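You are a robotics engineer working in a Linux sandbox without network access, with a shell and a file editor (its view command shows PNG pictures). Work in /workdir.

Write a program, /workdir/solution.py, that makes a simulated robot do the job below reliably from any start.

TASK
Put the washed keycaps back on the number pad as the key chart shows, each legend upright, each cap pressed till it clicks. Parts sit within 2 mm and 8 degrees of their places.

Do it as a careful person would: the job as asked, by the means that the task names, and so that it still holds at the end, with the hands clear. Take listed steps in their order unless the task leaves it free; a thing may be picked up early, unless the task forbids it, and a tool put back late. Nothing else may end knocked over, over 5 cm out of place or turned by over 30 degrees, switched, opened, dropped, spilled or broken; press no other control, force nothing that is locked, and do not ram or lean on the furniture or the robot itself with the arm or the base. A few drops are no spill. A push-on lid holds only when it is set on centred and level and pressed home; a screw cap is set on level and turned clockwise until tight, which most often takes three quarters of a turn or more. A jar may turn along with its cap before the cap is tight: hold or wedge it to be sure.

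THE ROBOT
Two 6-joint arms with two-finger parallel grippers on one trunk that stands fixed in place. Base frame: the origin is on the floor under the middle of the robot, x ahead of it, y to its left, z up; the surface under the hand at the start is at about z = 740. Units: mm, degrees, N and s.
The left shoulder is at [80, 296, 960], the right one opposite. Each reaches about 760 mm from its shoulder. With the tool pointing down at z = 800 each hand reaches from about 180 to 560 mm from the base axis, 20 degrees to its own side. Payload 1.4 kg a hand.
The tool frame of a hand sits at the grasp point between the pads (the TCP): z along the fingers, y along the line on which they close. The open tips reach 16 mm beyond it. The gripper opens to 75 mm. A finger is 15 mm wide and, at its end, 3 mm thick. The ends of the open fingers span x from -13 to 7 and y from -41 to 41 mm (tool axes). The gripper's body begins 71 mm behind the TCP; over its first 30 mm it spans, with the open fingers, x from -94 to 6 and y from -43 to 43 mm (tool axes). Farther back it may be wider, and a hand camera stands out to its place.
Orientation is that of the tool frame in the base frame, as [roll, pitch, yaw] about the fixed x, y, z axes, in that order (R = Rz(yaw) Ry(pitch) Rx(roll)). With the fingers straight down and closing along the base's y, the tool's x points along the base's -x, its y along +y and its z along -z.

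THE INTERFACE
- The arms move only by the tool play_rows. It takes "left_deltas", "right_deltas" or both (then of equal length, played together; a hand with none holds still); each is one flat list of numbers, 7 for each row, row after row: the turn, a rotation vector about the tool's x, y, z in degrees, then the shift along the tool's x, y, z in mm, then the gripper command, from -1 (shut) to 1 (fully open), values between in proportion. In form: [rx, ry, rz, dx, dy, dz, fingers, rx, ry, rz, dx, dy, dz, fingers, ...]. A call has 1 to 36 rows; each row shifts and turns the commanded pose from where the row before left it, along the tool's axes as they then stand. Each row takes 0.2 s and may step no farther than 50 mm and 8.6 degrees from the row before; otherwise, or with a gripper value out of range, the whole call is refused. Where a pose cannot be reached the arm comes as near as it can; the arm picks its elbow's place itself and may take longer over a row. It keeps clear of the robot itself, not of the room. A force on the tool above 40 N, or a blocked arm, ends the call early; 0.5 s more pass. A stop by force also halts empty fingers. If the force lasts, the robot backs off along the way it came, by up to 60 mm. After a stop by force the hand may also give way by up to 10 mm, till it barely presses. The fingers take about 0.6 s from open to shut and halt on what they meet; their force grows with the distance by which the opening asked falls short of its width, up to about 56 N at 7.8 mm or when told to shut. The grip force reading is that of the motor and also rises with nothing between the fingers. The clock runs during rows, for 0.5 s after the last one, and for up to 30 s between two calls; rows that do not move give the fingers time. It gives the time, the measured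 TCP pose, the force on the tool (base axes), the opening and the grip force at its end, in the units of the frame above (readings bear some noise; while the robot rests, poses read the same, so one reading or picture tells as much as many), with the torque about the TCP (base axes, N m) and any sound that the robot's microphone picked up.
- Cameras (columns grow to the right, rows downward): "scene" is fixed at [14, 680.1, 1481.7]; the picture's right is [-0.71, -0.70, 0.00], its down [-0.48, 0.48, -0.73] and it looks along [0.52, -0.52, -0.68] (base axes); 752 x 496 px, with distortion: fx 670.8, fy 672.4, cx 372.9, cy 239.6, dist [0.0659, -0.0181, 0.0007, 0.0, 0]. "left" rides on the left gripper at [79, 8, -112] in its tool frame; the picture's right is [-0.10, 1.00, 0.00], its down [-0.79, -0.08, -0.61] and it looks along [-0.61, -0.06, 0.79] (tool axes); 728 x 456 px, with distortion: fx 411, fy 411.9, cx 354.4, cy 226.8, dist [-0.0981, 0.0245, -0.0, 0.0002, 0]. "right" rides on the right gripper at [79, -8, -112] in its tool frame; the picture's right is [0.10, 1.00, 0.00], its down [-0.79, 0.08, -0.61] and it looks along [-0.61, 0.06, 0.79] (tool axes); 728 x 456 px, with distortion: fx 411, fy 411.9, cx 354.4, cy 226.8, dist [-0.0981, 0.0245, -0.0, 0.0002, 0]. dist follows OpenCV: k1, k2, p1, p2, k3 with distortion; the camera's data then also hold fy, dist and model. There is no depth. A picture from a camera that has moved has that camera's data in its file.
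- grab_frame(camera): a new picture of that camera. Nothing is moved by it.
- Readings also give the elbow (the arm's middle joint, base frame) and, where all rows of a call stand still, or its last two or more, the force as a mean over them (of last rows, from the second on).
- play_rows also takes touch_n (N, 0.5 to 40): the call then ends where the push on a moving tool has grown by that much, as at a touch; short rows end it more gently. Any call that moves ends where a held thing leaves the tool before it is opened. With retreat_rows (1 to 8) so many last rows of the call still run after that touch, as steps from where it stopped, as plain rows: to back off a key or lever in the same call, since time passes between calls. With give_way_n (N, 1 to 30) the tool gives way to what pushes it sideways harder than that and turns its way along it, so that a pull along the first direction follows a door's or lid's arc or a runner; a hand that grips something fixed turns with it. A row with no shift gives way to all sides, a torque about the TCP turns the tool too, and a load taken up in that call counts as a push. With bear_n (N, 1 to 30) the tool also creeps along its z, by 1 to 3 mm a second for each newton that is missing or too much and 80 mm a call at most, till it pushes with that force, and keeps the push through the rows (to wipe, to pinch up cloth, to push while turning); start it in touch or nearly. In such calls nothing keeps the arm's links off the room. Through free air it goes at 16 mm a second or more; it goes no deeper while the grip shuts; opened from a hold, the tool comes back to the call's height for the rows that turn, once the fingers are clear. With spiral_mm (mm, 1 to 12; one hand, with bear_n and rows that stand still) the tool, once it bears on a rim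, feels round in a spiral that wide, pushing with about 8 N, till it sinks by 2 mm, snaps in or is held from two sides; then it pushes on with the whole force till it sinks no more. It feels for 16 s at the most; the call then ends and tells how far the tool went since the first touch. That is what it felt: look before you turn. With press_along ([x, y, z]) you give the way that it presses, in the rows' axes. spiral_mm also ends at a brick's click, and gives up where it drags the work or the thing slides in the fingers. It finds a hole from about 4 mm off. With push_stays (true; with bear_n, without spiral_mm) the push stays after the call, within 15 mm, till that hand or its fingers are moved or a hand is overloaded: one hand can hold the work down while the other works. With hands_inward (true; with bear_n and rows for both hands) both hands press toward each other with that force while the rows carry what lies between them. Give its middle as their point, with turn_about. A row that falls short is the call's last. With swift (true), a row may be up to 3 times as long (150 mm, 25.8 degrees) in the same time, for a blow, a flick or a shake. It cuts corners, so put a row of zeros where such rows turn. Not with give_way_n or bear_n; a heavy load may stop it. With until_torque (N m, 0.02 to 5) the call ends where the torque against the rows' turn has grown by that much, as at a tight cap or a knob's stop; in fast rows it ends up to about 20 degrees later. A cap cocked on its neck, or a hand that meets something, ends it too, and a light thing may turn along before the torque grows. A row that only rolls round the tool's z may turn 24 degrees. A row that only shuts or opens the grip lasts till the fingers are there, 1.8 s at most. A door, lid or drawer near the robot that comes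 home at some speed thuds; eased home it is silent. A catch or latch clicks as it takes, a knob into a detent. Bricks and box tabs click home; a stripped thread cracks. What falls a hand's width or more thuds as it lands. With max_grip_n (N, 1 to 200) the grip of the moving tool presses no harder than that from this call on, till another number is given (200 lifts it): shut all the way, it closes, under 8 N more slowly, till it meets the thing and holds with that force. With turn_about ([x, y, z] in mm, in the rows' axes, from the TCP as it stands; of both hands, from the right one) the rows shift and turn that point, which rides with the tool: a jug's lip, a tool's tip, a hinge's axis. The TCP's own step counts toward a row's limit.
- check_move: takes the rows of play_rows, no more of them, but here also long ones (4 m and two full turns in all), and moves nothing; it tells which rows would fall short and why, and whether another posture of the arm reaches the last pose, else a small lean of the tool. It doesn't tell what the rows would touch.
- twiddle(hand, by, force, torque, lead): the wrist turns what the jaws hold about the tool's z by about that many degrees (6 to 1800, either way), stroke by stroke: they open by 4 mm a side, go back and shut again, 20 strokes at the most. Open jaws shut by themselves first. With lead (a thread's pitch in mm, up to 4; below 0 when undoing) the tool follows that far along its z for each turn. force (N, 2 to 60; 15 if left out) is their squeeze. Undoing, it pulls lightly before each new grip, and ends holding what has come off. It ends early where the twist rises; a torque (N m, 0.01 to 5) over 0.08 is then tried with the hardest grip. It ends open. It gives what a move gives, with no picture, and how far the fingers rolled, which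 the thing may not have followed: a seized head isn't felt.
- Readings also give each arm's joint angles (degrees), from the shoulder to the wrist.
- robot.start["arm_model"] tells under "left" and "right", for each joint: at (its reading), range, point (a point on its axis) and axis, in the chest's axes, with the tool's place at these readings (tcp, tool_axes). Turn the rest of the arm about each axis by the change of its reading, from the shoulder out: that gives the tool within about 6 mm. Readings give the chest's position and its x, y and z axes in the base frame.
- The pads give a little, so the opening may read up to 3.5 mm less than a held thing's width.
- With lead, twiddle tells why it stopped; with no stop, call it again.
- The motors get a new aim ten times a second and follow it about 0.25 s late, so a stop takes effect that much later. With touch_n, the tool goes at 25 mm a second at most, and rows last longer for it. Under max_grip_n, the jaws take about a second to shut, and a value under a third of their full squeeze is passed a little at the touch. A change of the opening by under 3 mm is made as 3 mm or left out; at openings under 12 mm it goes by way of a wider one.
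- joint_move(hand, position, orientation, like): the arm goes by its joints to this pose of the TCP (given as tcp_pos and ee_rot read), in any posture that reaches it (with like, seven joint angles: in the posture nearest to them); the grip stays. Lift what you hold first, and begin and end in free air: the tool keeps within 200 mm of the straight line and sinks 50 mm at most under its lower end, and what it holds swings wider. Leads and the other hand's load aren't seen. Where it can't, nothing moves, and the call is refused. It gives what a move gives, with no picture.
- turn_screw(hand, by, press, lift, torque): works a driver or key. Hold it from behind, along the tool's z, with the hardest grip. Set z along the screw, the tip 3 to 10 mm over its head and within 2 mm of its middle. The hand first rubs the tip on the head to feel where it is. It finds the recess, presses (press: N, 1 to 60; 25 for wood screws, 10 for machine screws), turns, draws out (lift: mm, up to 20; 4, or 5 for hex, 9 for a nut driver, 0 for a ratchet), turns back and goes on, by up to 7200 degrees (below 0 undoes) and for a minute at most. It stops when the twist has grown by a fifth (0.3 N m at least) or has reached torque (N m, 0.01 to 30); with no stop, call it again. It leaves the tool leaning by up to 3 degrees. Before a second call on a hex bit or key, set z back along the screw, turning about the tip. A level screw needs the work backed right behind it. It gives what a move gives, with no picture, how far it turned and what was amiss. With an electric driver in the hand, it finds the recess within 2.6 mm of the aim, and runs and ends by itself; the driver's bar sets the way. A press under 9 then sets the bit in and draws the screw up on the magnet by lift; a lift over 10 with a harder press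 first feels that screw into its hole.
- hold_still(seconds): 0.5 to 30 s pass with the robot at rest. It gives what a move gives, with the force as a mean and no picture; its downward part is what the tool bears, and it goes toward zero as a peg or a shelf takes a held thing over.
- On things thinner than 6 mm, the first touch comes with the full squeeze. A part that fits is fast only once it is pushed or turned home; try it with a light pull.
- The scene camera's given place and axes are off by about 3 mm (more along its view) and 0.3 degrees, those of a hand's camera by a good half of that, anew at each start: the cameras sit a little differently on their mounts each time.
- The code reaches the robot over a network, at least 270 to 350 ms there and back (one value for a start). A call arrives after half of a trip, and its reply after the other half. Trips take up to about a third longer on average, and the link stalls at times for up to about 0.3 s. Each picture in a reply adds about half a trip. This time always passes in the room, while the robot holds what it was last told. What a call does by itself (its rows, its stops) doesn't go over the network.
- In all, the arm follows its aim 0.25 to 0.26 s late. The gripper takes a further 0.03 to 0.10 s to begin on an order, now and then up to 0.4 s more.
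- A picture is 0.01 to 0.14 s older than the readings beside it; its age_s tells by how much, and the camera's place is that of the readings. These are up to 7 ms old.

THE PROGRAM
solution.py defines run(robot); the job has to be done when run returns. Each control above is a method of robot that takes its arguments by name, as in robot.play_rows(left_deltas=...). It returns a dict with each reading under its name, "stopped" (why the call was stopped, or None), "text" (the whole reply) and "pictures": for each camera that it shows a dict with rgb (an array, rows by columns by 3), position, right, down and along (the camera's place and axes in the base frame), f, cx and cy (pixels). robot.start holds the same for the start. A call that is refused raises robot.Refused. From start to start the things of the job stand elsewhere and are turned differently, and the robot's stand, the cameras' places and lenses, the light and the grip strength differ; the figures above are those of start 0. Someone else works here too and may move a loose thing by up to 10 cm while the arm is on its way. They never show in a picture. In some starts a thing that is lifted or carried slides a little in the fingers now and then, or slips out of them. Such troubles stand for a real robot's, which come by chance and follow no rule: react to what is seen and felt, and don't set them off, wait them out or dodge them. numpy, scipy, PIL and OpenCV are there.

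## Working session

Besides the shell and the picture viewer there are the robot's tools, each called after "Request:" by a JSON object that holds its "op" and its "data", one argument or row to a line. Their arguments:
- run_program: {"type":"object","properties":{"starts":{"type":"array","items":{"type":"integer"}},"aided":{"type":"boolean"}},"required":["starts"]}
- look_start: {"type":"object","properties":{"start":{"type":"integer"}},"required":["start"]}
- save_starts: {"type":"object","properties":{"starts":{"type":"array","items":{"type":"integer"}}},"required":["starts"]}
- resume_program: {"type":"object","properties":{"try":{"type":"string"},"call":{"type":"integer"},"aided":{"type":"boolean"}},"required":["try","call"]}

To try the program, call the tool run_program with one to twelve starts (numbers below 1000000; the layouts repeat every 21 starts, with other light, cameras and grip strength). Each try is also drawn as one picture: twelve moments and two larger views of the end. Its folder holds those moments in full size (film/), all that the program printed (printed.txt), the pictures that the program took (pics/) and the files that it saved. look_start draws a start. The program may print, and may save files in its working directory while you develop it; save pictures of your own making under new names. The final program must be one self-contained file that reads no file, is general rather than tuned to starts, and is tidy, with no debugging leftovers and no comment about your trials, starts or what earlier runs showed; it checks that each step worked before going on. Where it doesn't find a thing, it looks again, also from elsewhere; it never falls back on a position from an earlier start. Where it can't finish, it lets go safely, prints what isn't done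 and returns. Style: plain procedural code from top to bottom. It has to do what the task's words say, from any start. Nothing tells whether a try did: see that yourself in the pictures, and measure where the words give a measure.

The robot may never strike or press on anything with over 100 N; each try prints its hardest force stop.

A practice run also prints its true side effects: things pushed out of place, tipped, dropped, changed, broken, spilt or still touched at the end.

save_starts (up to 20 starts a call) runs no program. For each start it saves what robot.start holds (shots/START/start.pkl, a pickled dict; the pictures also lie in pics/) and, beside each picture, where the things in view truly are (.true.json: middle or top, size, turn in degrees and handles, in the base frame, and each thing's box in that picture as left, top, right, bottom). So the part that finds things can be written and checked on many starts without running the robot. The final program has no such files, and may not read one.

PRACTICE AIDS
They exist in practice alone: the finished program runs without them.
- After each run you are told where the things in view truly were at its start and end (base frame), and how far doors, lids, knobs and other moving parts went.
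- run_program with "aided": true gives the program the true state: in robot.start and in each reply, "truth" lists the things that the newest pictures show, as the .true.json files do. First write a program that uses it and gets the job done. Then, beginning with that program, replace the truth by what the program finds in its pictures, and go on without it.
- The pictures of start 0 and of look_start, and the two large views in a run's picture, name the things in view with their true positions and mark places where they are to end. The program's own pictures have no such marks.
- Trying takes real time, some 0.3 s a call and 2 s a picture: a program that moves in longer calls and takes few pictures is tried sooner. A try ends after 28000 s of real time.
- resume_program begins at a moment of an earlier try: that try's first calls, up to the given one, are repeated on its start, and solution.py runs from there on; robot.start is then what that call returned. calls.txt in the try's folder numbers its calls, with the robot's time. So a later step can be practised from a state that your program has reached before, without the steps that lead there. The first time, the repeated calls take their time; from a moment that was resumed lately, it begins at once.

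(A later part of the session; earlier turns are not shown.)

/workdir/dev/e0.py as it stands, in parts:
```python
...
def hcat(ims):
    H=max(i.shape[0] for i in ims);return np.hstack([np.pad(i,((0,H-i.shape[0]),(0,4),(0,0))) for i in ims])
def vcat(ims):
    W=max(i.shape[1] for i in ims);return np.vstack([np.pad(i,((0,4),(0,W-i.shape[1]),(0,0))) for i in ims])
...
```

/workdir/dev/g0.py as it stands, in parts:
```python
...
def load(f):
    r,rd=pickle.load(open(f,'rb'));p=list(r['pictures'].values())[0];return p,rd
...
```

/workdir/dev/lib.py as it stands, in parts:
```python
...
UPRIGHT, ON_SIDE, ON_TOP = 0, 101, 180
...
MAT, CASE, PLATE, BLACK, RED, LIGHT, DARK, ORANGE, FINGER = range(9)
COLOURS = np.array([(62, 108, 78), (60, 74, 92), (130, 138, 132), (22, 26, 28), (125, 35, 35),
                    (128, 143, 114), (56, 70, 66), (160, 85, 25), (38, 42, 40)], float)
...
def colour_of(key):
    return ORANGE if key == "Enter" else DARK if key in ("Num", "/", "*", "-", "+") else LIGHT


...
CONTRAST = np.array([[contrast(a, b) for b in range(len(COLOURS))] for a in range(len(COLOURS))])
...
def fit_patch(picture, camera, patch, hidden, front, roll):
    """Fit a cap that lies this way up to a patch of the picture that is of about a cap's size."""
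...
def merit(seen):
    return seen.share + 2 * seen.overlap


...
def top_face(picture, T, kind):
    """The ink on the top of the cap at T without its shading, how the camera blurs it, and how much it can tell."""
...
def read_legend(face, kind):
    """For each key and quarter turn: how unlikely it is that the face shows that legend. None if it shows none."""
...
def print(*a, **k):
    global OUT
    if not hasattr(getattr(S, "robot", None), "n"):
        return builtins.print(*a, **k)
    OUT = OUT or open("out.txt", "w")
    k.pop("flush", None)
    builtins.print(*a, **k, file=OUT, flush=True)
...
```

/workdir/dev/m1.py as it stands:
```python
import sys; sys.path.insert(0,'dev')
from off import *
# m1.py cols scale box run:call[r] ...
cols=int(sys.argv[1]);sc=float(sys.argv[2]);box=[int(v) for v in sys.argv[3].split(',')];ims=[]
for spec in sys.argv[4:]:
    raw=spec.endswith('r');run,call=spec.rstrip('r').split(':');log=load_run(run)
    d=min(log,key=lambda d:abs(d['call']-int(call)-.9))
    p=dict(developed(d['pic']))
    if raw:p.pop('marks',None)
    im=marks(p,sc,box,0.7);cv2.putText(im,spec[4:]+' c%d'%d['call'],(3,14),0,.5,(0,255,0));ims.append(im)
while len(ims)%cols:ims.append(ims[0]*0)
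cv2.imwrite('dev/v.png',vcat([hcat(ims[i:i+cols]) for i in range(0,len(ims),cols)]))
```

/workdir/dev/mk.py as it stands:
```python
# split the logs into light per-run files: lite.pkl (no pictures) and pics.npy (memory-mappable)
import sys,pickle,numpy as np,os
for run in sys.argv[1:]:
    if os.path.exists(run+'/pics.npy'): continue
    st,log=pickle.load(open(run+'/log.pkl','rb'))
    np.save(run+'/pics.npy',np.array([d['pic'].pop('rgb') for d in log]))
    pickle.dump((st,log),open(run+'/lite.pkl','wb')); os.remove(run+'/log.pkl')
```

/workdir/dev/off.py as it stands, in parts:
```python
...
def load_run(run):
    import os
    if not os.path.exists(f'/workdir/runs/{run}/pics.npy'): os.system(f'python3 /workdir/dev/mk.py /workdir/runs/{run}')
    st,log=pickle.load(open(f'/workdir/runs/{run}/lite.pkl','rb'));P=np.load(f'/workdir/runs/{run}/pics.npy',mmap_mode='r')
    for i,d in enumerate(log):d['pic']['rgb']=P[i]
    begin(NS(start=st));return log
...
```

```bash
cd /workdir && python3 dev/m1.py 4 2 250,130,470,330 032_start3:88 032_start3:92 032_start3:98 032_start3:108 032_start3:116 032_start3:124 032_start3:143 032_start8:88 032_start8:105 032_start9:282 032_start9:284 032_start9:292; sed -n 176,200p runs/032_start3/out.txt | cut -c1-190
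```

```text
checkpoint 91 wall 274 cpu 17 {'joint_move': array([3.  , 3.94]), 'play_rows': array([ 61.  , 198.41]), 'grab_frame': array([27. , 53.5])}
CAP None time 236 []
  hover None left 180 -28 cost 1.9 [426.47  51.97] yaw 40 101 45
   #92 t 244 l 26 rows p [419.7, 46.9, 793.2] aim-q [-0.05 -0.12 -0.37  0.23  0.25 -0.35] F [-0.4, 1.6, 0.1] w 36.0 0.2 
      went [-1.94  0.86 -2.7 ] [ 0.05  0.12  0.37 -0.23 -0.25  0.35]
      pad 0.88 826 shown 0.4 [ 0.25  0.32 -0.12 -1.59 -1.02 -2.42]
      reach [  0.12  -0.05  -0.51  -0.11  -1.13 -28.37]
   #94 t 247 l  8 rows p [420.9, 45.6, 761.7] aim-q [ 0.03 -0.08 -0.01 -0.04 -0.02 -0.08] F [0.0, 0.6, -0.2] w 36.0 0.0 
      miss [-0.03  0.08  0.01  0.04  0.02  0.08]
      reach [-0.11 -0.07 -0.07 -0.12 -0.34  0.56]
   #96 t 250 l  8 rows p [420.5, 46.1, 782.5] aim-q [ 0.   -0.19  0.07 -0.05  0.    0.  ] F [1.3, -2.2, -1.0] w 36.0 0.1 
checkpoint 96 wall 288 cpu 18 {'joint_move': array([3.  , 3.94]), 'play_rows': array([ 64.  , 208.13]), 'grab_frame': array([29.  , 56.27])}
CAP None time 250 []
  hover None left 180 -24 cost 2.4 [427.13  51.93] yaw 39 101 46
   #97 t 253 l  6 rows p [419.8, 46.6, 794.2] aim-q [-0.05  0.05 -0.15 -0.22 -0.11 -0.27] F [0.4, 0.6, 0.6] w 36.0 0.1 
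      went [-1.19  1.26 -0.07] [ 0.05 -0.05  0.15  0.22  0.11  0.27]
      pad 0.88 790 shown 0.4 [ 0.28 -0.12 -0.09 -0.03 -1.02  0.05]
      reach [ -0.05  -0.01  -0.07  -0.32  -1.41 -29.12]
   #99 t 256 l  8 rows p [420.7, 45.2, 761.7] aim-q [-0.   -0.12 -0.03 -0.17 -0.12 -0.12] F [0.3, 1.3, -0.6] w 36.0 0.0 
      miss [0.   0.12 0.03 0.17 0.12 0.12]
      reach [-0.12 -0.04 -0.05 -0.1  -0.72  0.69]
   #101 t 260 l  8 rows p [421.8, 44.1, 784.2] aim-q [ 0.02  0.08 -0.01  0.49  0.01 -0.05] F [2.4, -2.1, -0.4] w 36.0 0.0 
checkpoint 101 wall 298 cpu 19 {'joint_move': array([3.  , 3.94]), 'play_rows': array([ 67.  , 214.66]), 'grab_frame': array([31.  , 59.03])}
CAP None time 260 []
  hover None right 0 45 cost 2.5 [427.19  51.95] yaw 39 101 -28
```

View /workdir/dev/v.png

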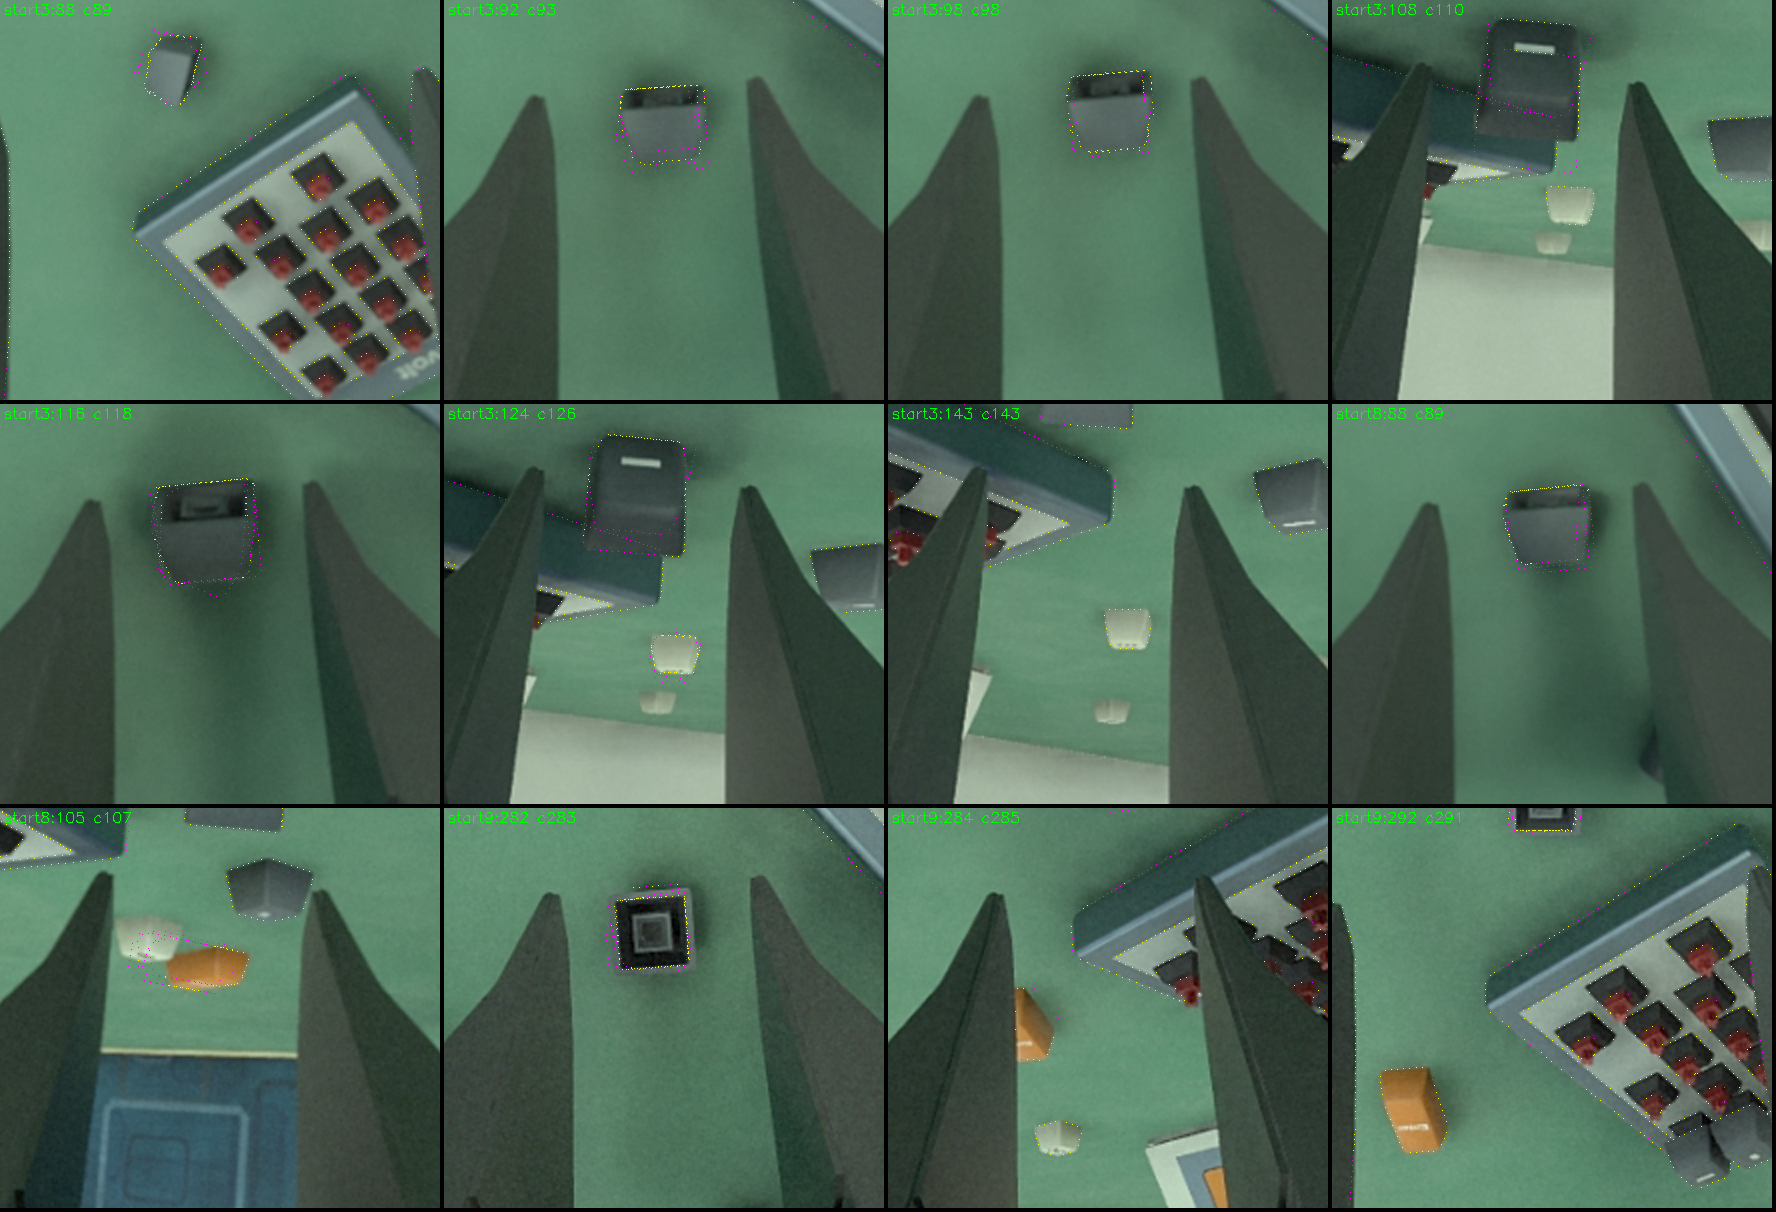

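```bash
cd /workdir && cat dev/c1.py; ls -la dev/*.pkl | awk '{print $5,$9}' | tail -20; df -h /workdir | tail -1
```

```text
import sys; sys.path.insert(0,'dev')
from off import *
B=pickle.load(open('dev/blobsA.pkl','rb'))+pickle.load(open('dev/blobsB.pkl','rb'))
im=np.full((700,1500,3),255,'u1');col={LIGHT:(0,160,0),DARK:(200,0,0),ORANGE:(0,120,255)}
F=[]
for b in B:
    px=cv2.GaussianBlur(b['pic']['rgb'],(0,0),1)[cv2.erode(b['patch'].astype('u1'),np.ones((3,3),'u1'))>0]
    if len(px)<20: continue
    ring=cv2.dilate(b['patch'].astype('u1'),np.ones((41,41),'u1')).astype(bool)&~b['pic']['things']
    mat=np.percentile(b['pic']['rgb'][ring],70,axis=0)
    o=np.argsort(px.sum(1));m=np.median(px,axis=0);u=np.median(px[o[int(len(o)*.6):int(len(o)*.9)]],axis=0)
    c=colour_of(b['key']);F.append((c,m[2]/m[0],u[2]/u[0],u[0]/mat[0],b['t']['tilt']))
    for j,(x,y) in enumerate(((m[2]/m[0],m[0]/mat[0]),(u[2]/u[0],u[0]/mat[0]))):
        cv2.circle(im,(int(j*750+x*400),int(400-np.log(y)*230)),2 if b['t']['tilt']<20 else 4,col[c],-1 if b['t']['tilt']<20 else 1)
for j in (0,1):
    for x in (0.58,1.06):cv2.line(im,(int(j*750+x*400),0),(int(j*750+x*400),700),(0,0,0))
for y in (1,1.5,2):cv2.line(im,(0,int(400-np.log(y)*230)),(1500,int(400-np.log(y)*230)),(150,150,150))
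cv2.imwrite('dev/v.png',im);F=np.array(F)
for k in (1,2):
    print([(c,np.percentile(F[F[:,0]==c,k],[0,1,50,99,100]).round(2)) for c in col])
2362 dev/Ts.pkl
196 dev/W.pkl
126977440 dev/blobsA.pkl
139736730 dev/blobsB.pkl
109387 dev/det.pkl
18620580 dev/faces.pkl
251875 dev/fing.pkl
74488 dev/leg.pkl
2073 dev/m.pkl
1115056 dev/means.pkl
2556 dev/pad.pkl
10978 dev/q.pkl
17592 dev/ref.pkl
/dev/vda        252G   13G   70G  15% /
```

```bash
cd /workdir && cat dev/mkb.py; for s in 1 2 3 5 6 8 9 12; do python3 dev/mk.py runs/032_start$s; done; python3 - <<'EOF'
import sys; sys.path.insert(0,'dev')
from off import *
log=load_run('032_start9')
for d in log[95:99]:
    print(d['call'],[(t['name'],t['centre'],t['tilt']) for t in d['truth'] if t.get('tilt',0)>10], len(d['truth']))
EOF
```

```text
# collect blobs with truth from the logged runs
import sys; sys.path.insert(0,'dev')
from off import *
import glob,os
quiet();out=[];rng=np.random.default_rng(0)
for run in sys.argv[2:]:
    log=load_run(run);known={}
    for d in log:
        for t in d['truth'] or []:
            if 'keycap' in t['name']:known[kname(t['name'])]=t
        tipped=[t for t in known.values() if t['tilt']>20 and t['foot_top_z'][0]<745]
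        if not tipped and rng.random()>0.25: continue
        h,p=use(d);cam=camera_pose(h)
        if not S.state[PAD_STATE].any(): continue
        front=[own_gripper(h),placed(inv(cam)@pad_pose(),pad_model(S.seated))]
        hidden=outline_mask(p,joined(front)[0],4)
        rim=cv2.dilate(np.pad(hidden[3:-3,3:-3],3,constant_values=True).astype('u1'),np.ones((3,3),'u1'))>0
        n,lab,st,mid=cv2.connectedComponentsWithStats((p['things']&~hidden).astype('u1'))
        for i in range(1,n):
            P=on_plane(p,cam,mid[i],TABLE_Z+6);dist=apply(inv(cam),P)[2]
            if not(100<st[i,4]*(dist/p['f'])**2<1500 and dist<450) or rim[lab==i].any(): continue
            k=min(known,key=lambda k:norm(np.subtract(known[k]['centre'],P)),default=None)
            if k is None or norm(np.subtract(known[k]['centre'],P))>8+dist/30 or known[k]['foot_top_z'][0]>742: continue
            t=known[k]
            if t['tilt']<20 and tipped and rng.random()>0.25: continue
            x,y,w,hh=st[i,:4];x0,y0=max(x-30,0),max(y-30,0);sl=np.s_[y0:y+hh+30,x0:x+w+30]
            q=dict(p,rgb=p['rgb'][sl].copy(),things=p['things'][sl].copy(),cx=p['cx']-x0,cy=p['cy']-y0)
            out.append(dict(run=run,call=d['call'],key=k,t=t,pic=q,cam=cam,patch=(lab==i)[sl].copy(),hidden=hidden[sl].copy(),front=front[:1],dist=norm(P-cam[:3,3]),elev=np.degrees(np.arcsin((cam[2,3]-P[2])/norm(P-cam[:3,3])))))
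    print(run,len(out),sum(o['t']['tilt']>20 for o in out),flush=True)
pickle.dump(out,open(sys.argv[1],'wb'))
320 [('slash keycap', [332.0, 117.0, 748.0], 102)] 16
322 [('slash keycap', [332.0, 117.0, 749.0], 100)] 16
325 [('slash keycap', [332.0, 118.0, 770.0], 31)] 16
```

```bash
cd /workdir && time python3 dev/mkb.py dev/blobsC.pkl 032_start1 032_start2 032_start3 032_start5 032_start6 032_start8 032_start9 032_start12 && cat > dev/c4.py <<'EOF'
import sys; sys.path.insert(0,'dev')
from off import *
B=[b for b in pickle.load(open('dev/blobsC.pkl','rb')) if b['t']['tilt']>20 and b['dist']<300]
print(len(B));ims=[]
for b in B[::max(1,len(B)//60)][:60]:
    p=b['pic'];y,x=np.argwhere(b['patch']).mean(0)
    im=cv2.getRectSubPix((255*np.clip(p['rgb'][:,:,::-1]/255,0,1)**.7).astype('u1'),(80,80),(x,y));m=cv2.getRectSubPix(b['patch'].astype('u1')*255,(80,80),(x,y))
    im=cv2.resize(im,None,fx=2,fy=2);m=cv2.resize(m,None,fx=2,fy=2)>127
    im[cv2.morphologyEx(m.astype('u1'),cv2.MORPH_GRADIENT,np.ones((2,2),'u1'))>0]=(0,255,255)
    cv2.putText(im,'%s t%d e%d'%(b['key'],b['t']['tilt'],b['elev']),(2,12),0,.4,(255,255,255));ims.append(im)
while len(ims)%10:ims.append(ims[0]*0)
cv2.imwrite('dev/v.png',vcat([hcat(ims[i:i+10]) for i in range(0,len(ims),10)]))
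EOF
python3 dev/c4.py
```

```text
032_start1 75 8
032_start2 140 16
032_start3 226 31
032_start5 311 31
032_start6 412 54
032_start8 486 61
032_start9 562 80
032_start12 615 80
78
real	0m14.215s
user	0m14.001s
sys	0m0.579s
```

View /workdir/dev/v.png

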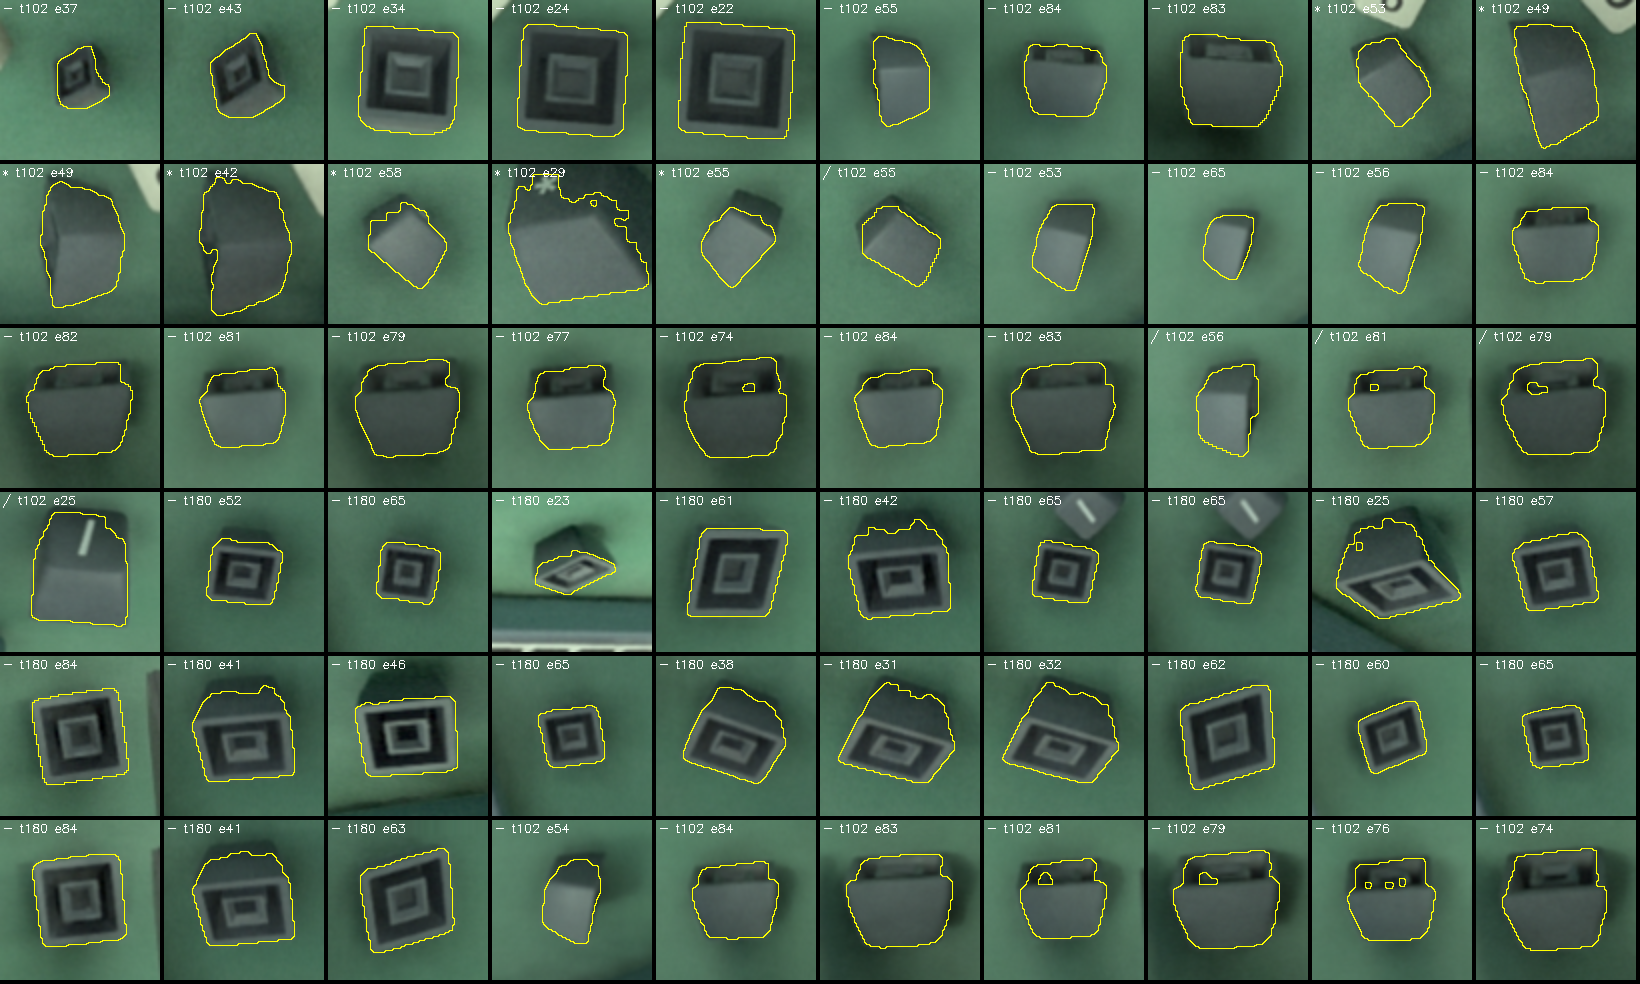

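```bash
cd /workdir && cat > dev/c5.py <<'EOF'
import sys; sys.path.insert(0,'dev')
from off import *
import lib;lib.DEBUG=False
B=[b for f in 'ABC' for b in pickle.load(open('dev/blobs%s.pkl'%f,'rb')) if b['t']['tilt']>20 and b['dist']<260 and colour_of(b['key'])==DARK]
C0=lib.CONTRAST.copy();cm=lib.cap_model
def variant(part):
    lib.COLOURS=np.r_[lib.COLOURS[:9],[lib.COLOURS[DARK]]]
    C=np.zeros((10,10,3));C[:9,:9]=C0;C[9,:9]=C0[DARK];C[:9,9]=C0[:,DARK]
    d=COLOURS[DARK]-COLOURS[MAT];m=COLOURS[MAT];d=d-m*(d@m)/(m@m);d/=norm(d)
    d=part*d+(1-part)*C0[DARK,MAT];d/=norm(d);C[9,MAT]=d;C[MAT,9]=-d;lib.CONTRAST=C
    lib.cap_model=lambda k,roll=0:(cm(k,roll)[0],np.array([9 if roll and colour_of(k)==DARK else colour_of(k)]))
print(len(B),C0[DARK,MAT],C0[LIGHT,MAT])
for part in (0,0.5,1):
    variant(part);rows=[]
    for b in B:
        f=[fit_patch(b['pic'],b['cam'],b['patch'],b['hidden'],b['front'],r) for r in (UPRIGHT,ON_SIDE,ON_TOP)]
        c=1 if b['t']['tilt']<150 else 2;T=b['cam']@f[c].T
        leg=read_legend(top_face(b['pic'],f[0].T,f[0].kind),f[0].kind) is not None
        rows.append((c,b['elev'],np.argmax([merit(x) for x in f])==c,f[c].share,f[c].overlap,T[2,3]-740,leg,f[c].kind==('+' if b['key']=='+' else '-')))
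    R=np.array(rows,float)
    for c in (1,2):
        for lo,hi in((0,45),(45,68),(68,90)):
            r=R[(R[:,0]==c)&(R[:,1]>=lo)&(R[:,1]<hi)]
            if len(r):print(part,c,lo,'n',len(r),'ok',int(r[:,2].sum()),'share',np.percentile(r[:,3],[0,20,50]),'ov',np.percentile(r[:,4],[0,20,50]),'z',np.percentile(r[:,5],[0,50,100]),'leg',r[:,6].sum(),'kind',r[:,7].sum())
EOF
python3 dev/c5.py
```

```text
191 [ 0.39 -0.89  0.23] [ 0.88 -0.46 -0.06]
0 1 0 n 45 ok 42 share [0.2  0.75 0.92] ov [0.38 0.78 0.86] z [-2.73  0.28  1.28] leg 0.0 kind 45.0
0 1 45 n 16 ok 14 share [0.12 0.58 0.73] ov [0.71 0.77 0.8 ] z [-0.25  0.34  4.06] leg 0.0 kind 14.0
0 1 68 n 18 ok 18 share [0.36 0.38 0.51] ov [0.84 0.86 0.88] z [-0.61  0.58  1.39] leg 0.0 kind 18.0
0 2 0 n 91 ok 85 share [0.05 0.56 0.71] ov [0.45 0.67 0.75] z [-5.82 -3.56  2.83] leg 0.0 kind 91.0
0 2 45 n 13 ok 8 share [0.41 0.44 0.47] ov [0.72 0.82 0.85] z [-8.46 -2.45  0.58] leg 0.0 kind 13.0
0 2 68 n 8 ok 2 share [0.21 0.41 0.51] ov [0.93 0.93 0.96] z [-12.46  -3.48  -0.56] leg 0.0 kind 8.0
0.5 1 0 n 45 ok 41 share [0.23 0.75 0.87] ov [0.38 0.78 0.86] z [-2.8   0.51  2.37] leg 0.0 kind 45.0
0.5 1 45 n 16 ok 14 share [0.12 0.68 0.74] ov [0.71 0.77 0.8 ] z [-0.9   0.18  4.06] leg 0.0 kind 14.0
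0.5 1 68 n 18 ok 17 share [0.26 0.29 0.5 ] ov [0.84 0.86 0.88] z [-0.52  0.15  1.71] leg 0.0 kind 18.0
0.5 2 0 n 91 ok 89 share [0.15 0.58 0.66] ov [0.45 0.67 0.75] z [-3.54 -0.64  1.81] leg 0.0 kind 91.0
0.5 2 45 n 13 ok 12 share [0.42 0.54 0.63] ov [0.72 0.82 0.85] z [-0.72  0.29  1.26] leg 0.0 kind 13.0
0.5 2 68 n 8 ok 3 share [0.54 0.65 0.72] ov [0.93 0.93 0.96] z [0.14 2.16 4.63] leg 0.0 kind 8.0
1 1 0 n 45 ok 19 share [0.06 0.22 0.31] ov [0.41 0.78 0.86] z [-2.75 -0.31  1.47] leg 0.0 kind 45.0
1 1 45 n 16 ok 13 share [0.12 0.4  0.49] ov [0.71 0.77 0.8 ] z [-2.34 -1.03  4.06] leg 0.0 kind 14.0
1 1 68 n 18 ok 15 share [0.19 0.29 0.49] ov [0.84 0.86 0.88] z [-1.52 -0.14  2.29] leg 0.0 kind 18.0
1 2 0 n 91 ok 57 share [0.04 0.36 0.45] ov [0.45 0.67 0.75] z [-3.91 -1.51  2.43] leg 0.0 kind 91.0
1 2 45 n 13 ok 12 share [0.38 0.63 0.68] ov [0.72 0.82 0.85] z [-8.42  1.2   1.92] leg 0.0 kind 13.0
1 2 68 n 8 ok 8 share [0.76 0.95 0.99] ov [0.93 0.93 0.96] z [0.18 2.45 4.78] leg 0.0 kind 8.0
```

```bash
cd /workdir && grep -h "PINCH" runs/032_start{1,5,12,2,3,8,6,9}/out.txt | cut -c1-130 | grep "(\[" ; grep -A22 -m1 "PINCH" runs/032_start1/out.txt | cut -c1-200; python3 dev/m1.py 4 2 240,60,470,280 032_start1:250r 032_start1:253r 032_start1:262r 032_start1:270r 032_start5:180r 032_start5:183r 032_start5:194r 032_start5:201r 032_start12:253r 032_start12:256r 032_start12:264r 032_start12:275r
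```

```text
  PINCH left 345 8 51 [525.87 102.76 769.6 ] [([531.0, 98.0, 767.0], -40.0, 125, [754.0, 781.0])]
  PINCH left 0 20 47 [527.57  70.69 769.61] [([533.0, 69.0, 769.0], -58.0, 45, [756.0, 783.0])]
  PINCH left 315 20 54 [549.11  64.58 769.61] [([553.0, 59.0, 768.0], 90.0, 62, [757.0, 779.0])]
  PINCH left 0 20 51 [524.26  49.15 769.61] [([532.0, 51.0, 769.0], -86.0, 48, [758.0, 781.0])]
  PINCH left 345 20 42 [542.46  58.65 774.41] [([551.0, 55.0, 773.0], 58.0, 62, [761.0, 784.0])]
  PINCH left 345 20 50 [523.93  53.18 769.61] [([532.0, 50.0, 766.0], -51.0, 152, [755.0, 778.0])]
  PINCH left 0 20 52 [517.89  62.59 769.61] [([523.0, 59.0, 771.0], -90.0, 0, [765.0, 778.0])]
  PINCH left 330 20 49 [545.44  74.29 769.61] [([552.0, 68.0, 766.0], -41.0, 152, [755.0, 778.0])]
  PINCH left 15 8 46 [516.87  72.25 769.6 ] [([525.0, 70.0, 768.0], -106.0, 61, [756.0, 780.0])]
  PINCH left 300 20 48 [543.64  74.3  769.61] [([550.0, 68.0, 767.0], 140.0, 122, [754.0, 781.0])]
  PINCH left 285 8 54 [509.37 157.23 769.6 ] [([510.0, 149.0, 768.0], -72.0, 92, [756.0, 781.0])]
  PINCH left 300 8 50 [527.72 157.21 769.6 ] [([532.0, 149.0, 766.0], 145.0, 149, [755.0, 778.0])]
  PINCH left 0 20 50 [541.09 128.54 769.61] [([549.0, 128.0, 767.0], 157.0, 65, [756.0, 778.0])]
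  PINCH left 345 8 59 [488.5   47.16 769.6 ] [([495.0, 43.0, 771.0], -94.0, 145, [759.0, 782.0])]
  PINCH left 0 20 48 [578.18  68.02 762.86] [([583.0, 65.0, 762.0], 60.0, 180, [756.0, 768.0])]
  PINCH left 345 8 51 [525.87 102.76 769.6 ] [([531.0, 98.0, 767.0], -40.0, 125, [754.0, 781.0])]
   #253 t 612 l  9 rows p [528.4, 97.8, 809.7] aim-q [-0.03  0.01 -0.14 -0.07  0.04 -0.13] F [-4.1, 1.8, 0.0] w 51.0 0.1 
      went [-1.03 -0.11 -0.49] [ 0.03 -0.01  0.14  0.07 -0.04  0.13]
      pad 0.85 1169 shown 0.9 [ 0.02  0.18  0.02  1.02 -0.16  0.11]
      reach [ -0.01   0.03  -0.04  -0.98  -0.23 -26.82]
   #255 t 616 l  8 rows p [532.6, 96.4, 790.3] aim-q [-0.01  0.09  0.31  0.12  0.1   0.07] F [-9.4, 4.5, -0.6] w 51.0 0.0 
      miss [ 0.01 -0.09 -0.31 -0.12 -0.1  -0.07]
      reach [ 0.02 -0.03  0.06  1.25 -0.36 -2.51]
   #256 t 619 l  9 rows p [531.5, 96.2, 788.4] aim-q [-0.1  -0.53  1.26 -0.58 -0.02 -0.04] F [4.3, -2.1, 0.4] w 51.0 0.0 
      miss [ 0.1   0.58 -1.21  0.62  0.02  0.04]
      reach [ 0.09  0.17  0.04  0.7  -0.54 -0.37]
   #257 t 623 l  4 rows p [531.5, 95.5, 798.7] aim-q [-0.07  0.86  0.85 -1.03  0.31 -0.09] F [-12.2, 5.5, 1.1] w 0.0 0.3 
   DROPPED None []
   LOSE None 101 [527.32 100.43 780.01]
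   #258 t 626 l  8 rows p [528.7, 96.5, 818.4] aim-q [-0.02 -0.6  -0.09 -0.16 -0.03 -0.02] F [1.1, 0.1, 0.3] w 0.0 0.1 
checkpoint 258 wall 696 cpu 41 {'joint_move': array([5.  , 8.21]), 'play_rows': array([170.  , 495.37]), 'grab_frame': array([ 83.  , 149.75])}
   #260 t 630 l  9 rows p [501.9, 104.7, 824.7] aim-q [-0.02 -0.25 -0.35  0.13 -0.02 -0.02] F [5.1, -2.0, 0.8] w 74.8 0.0 
      went [-1.71  0.57 -3.55] [ 0.02  0.25  0.35 -0.13  0.02  0.02]
      pad 0.88 974 shown 1.0 [-0.06 -0.06 -0.13 -0.19 -1.48  0.41]
  stray area 728.25
  PINCH left 0 8 51 [526.6  100.47 769.6 ] []
   #262 t 634 l  9 rows p [529.4, 95.4, 810.2] aim-q [-0.02 -0.23  0.3  -0.36  0.13  0.34] F [2.7, -0.7, 0.7] w 49.8 0.0 
      went [-0.9   0.03 -0.63] [ 0.02  0.23 -0.3   0.36 -0.13 -0.34]
```

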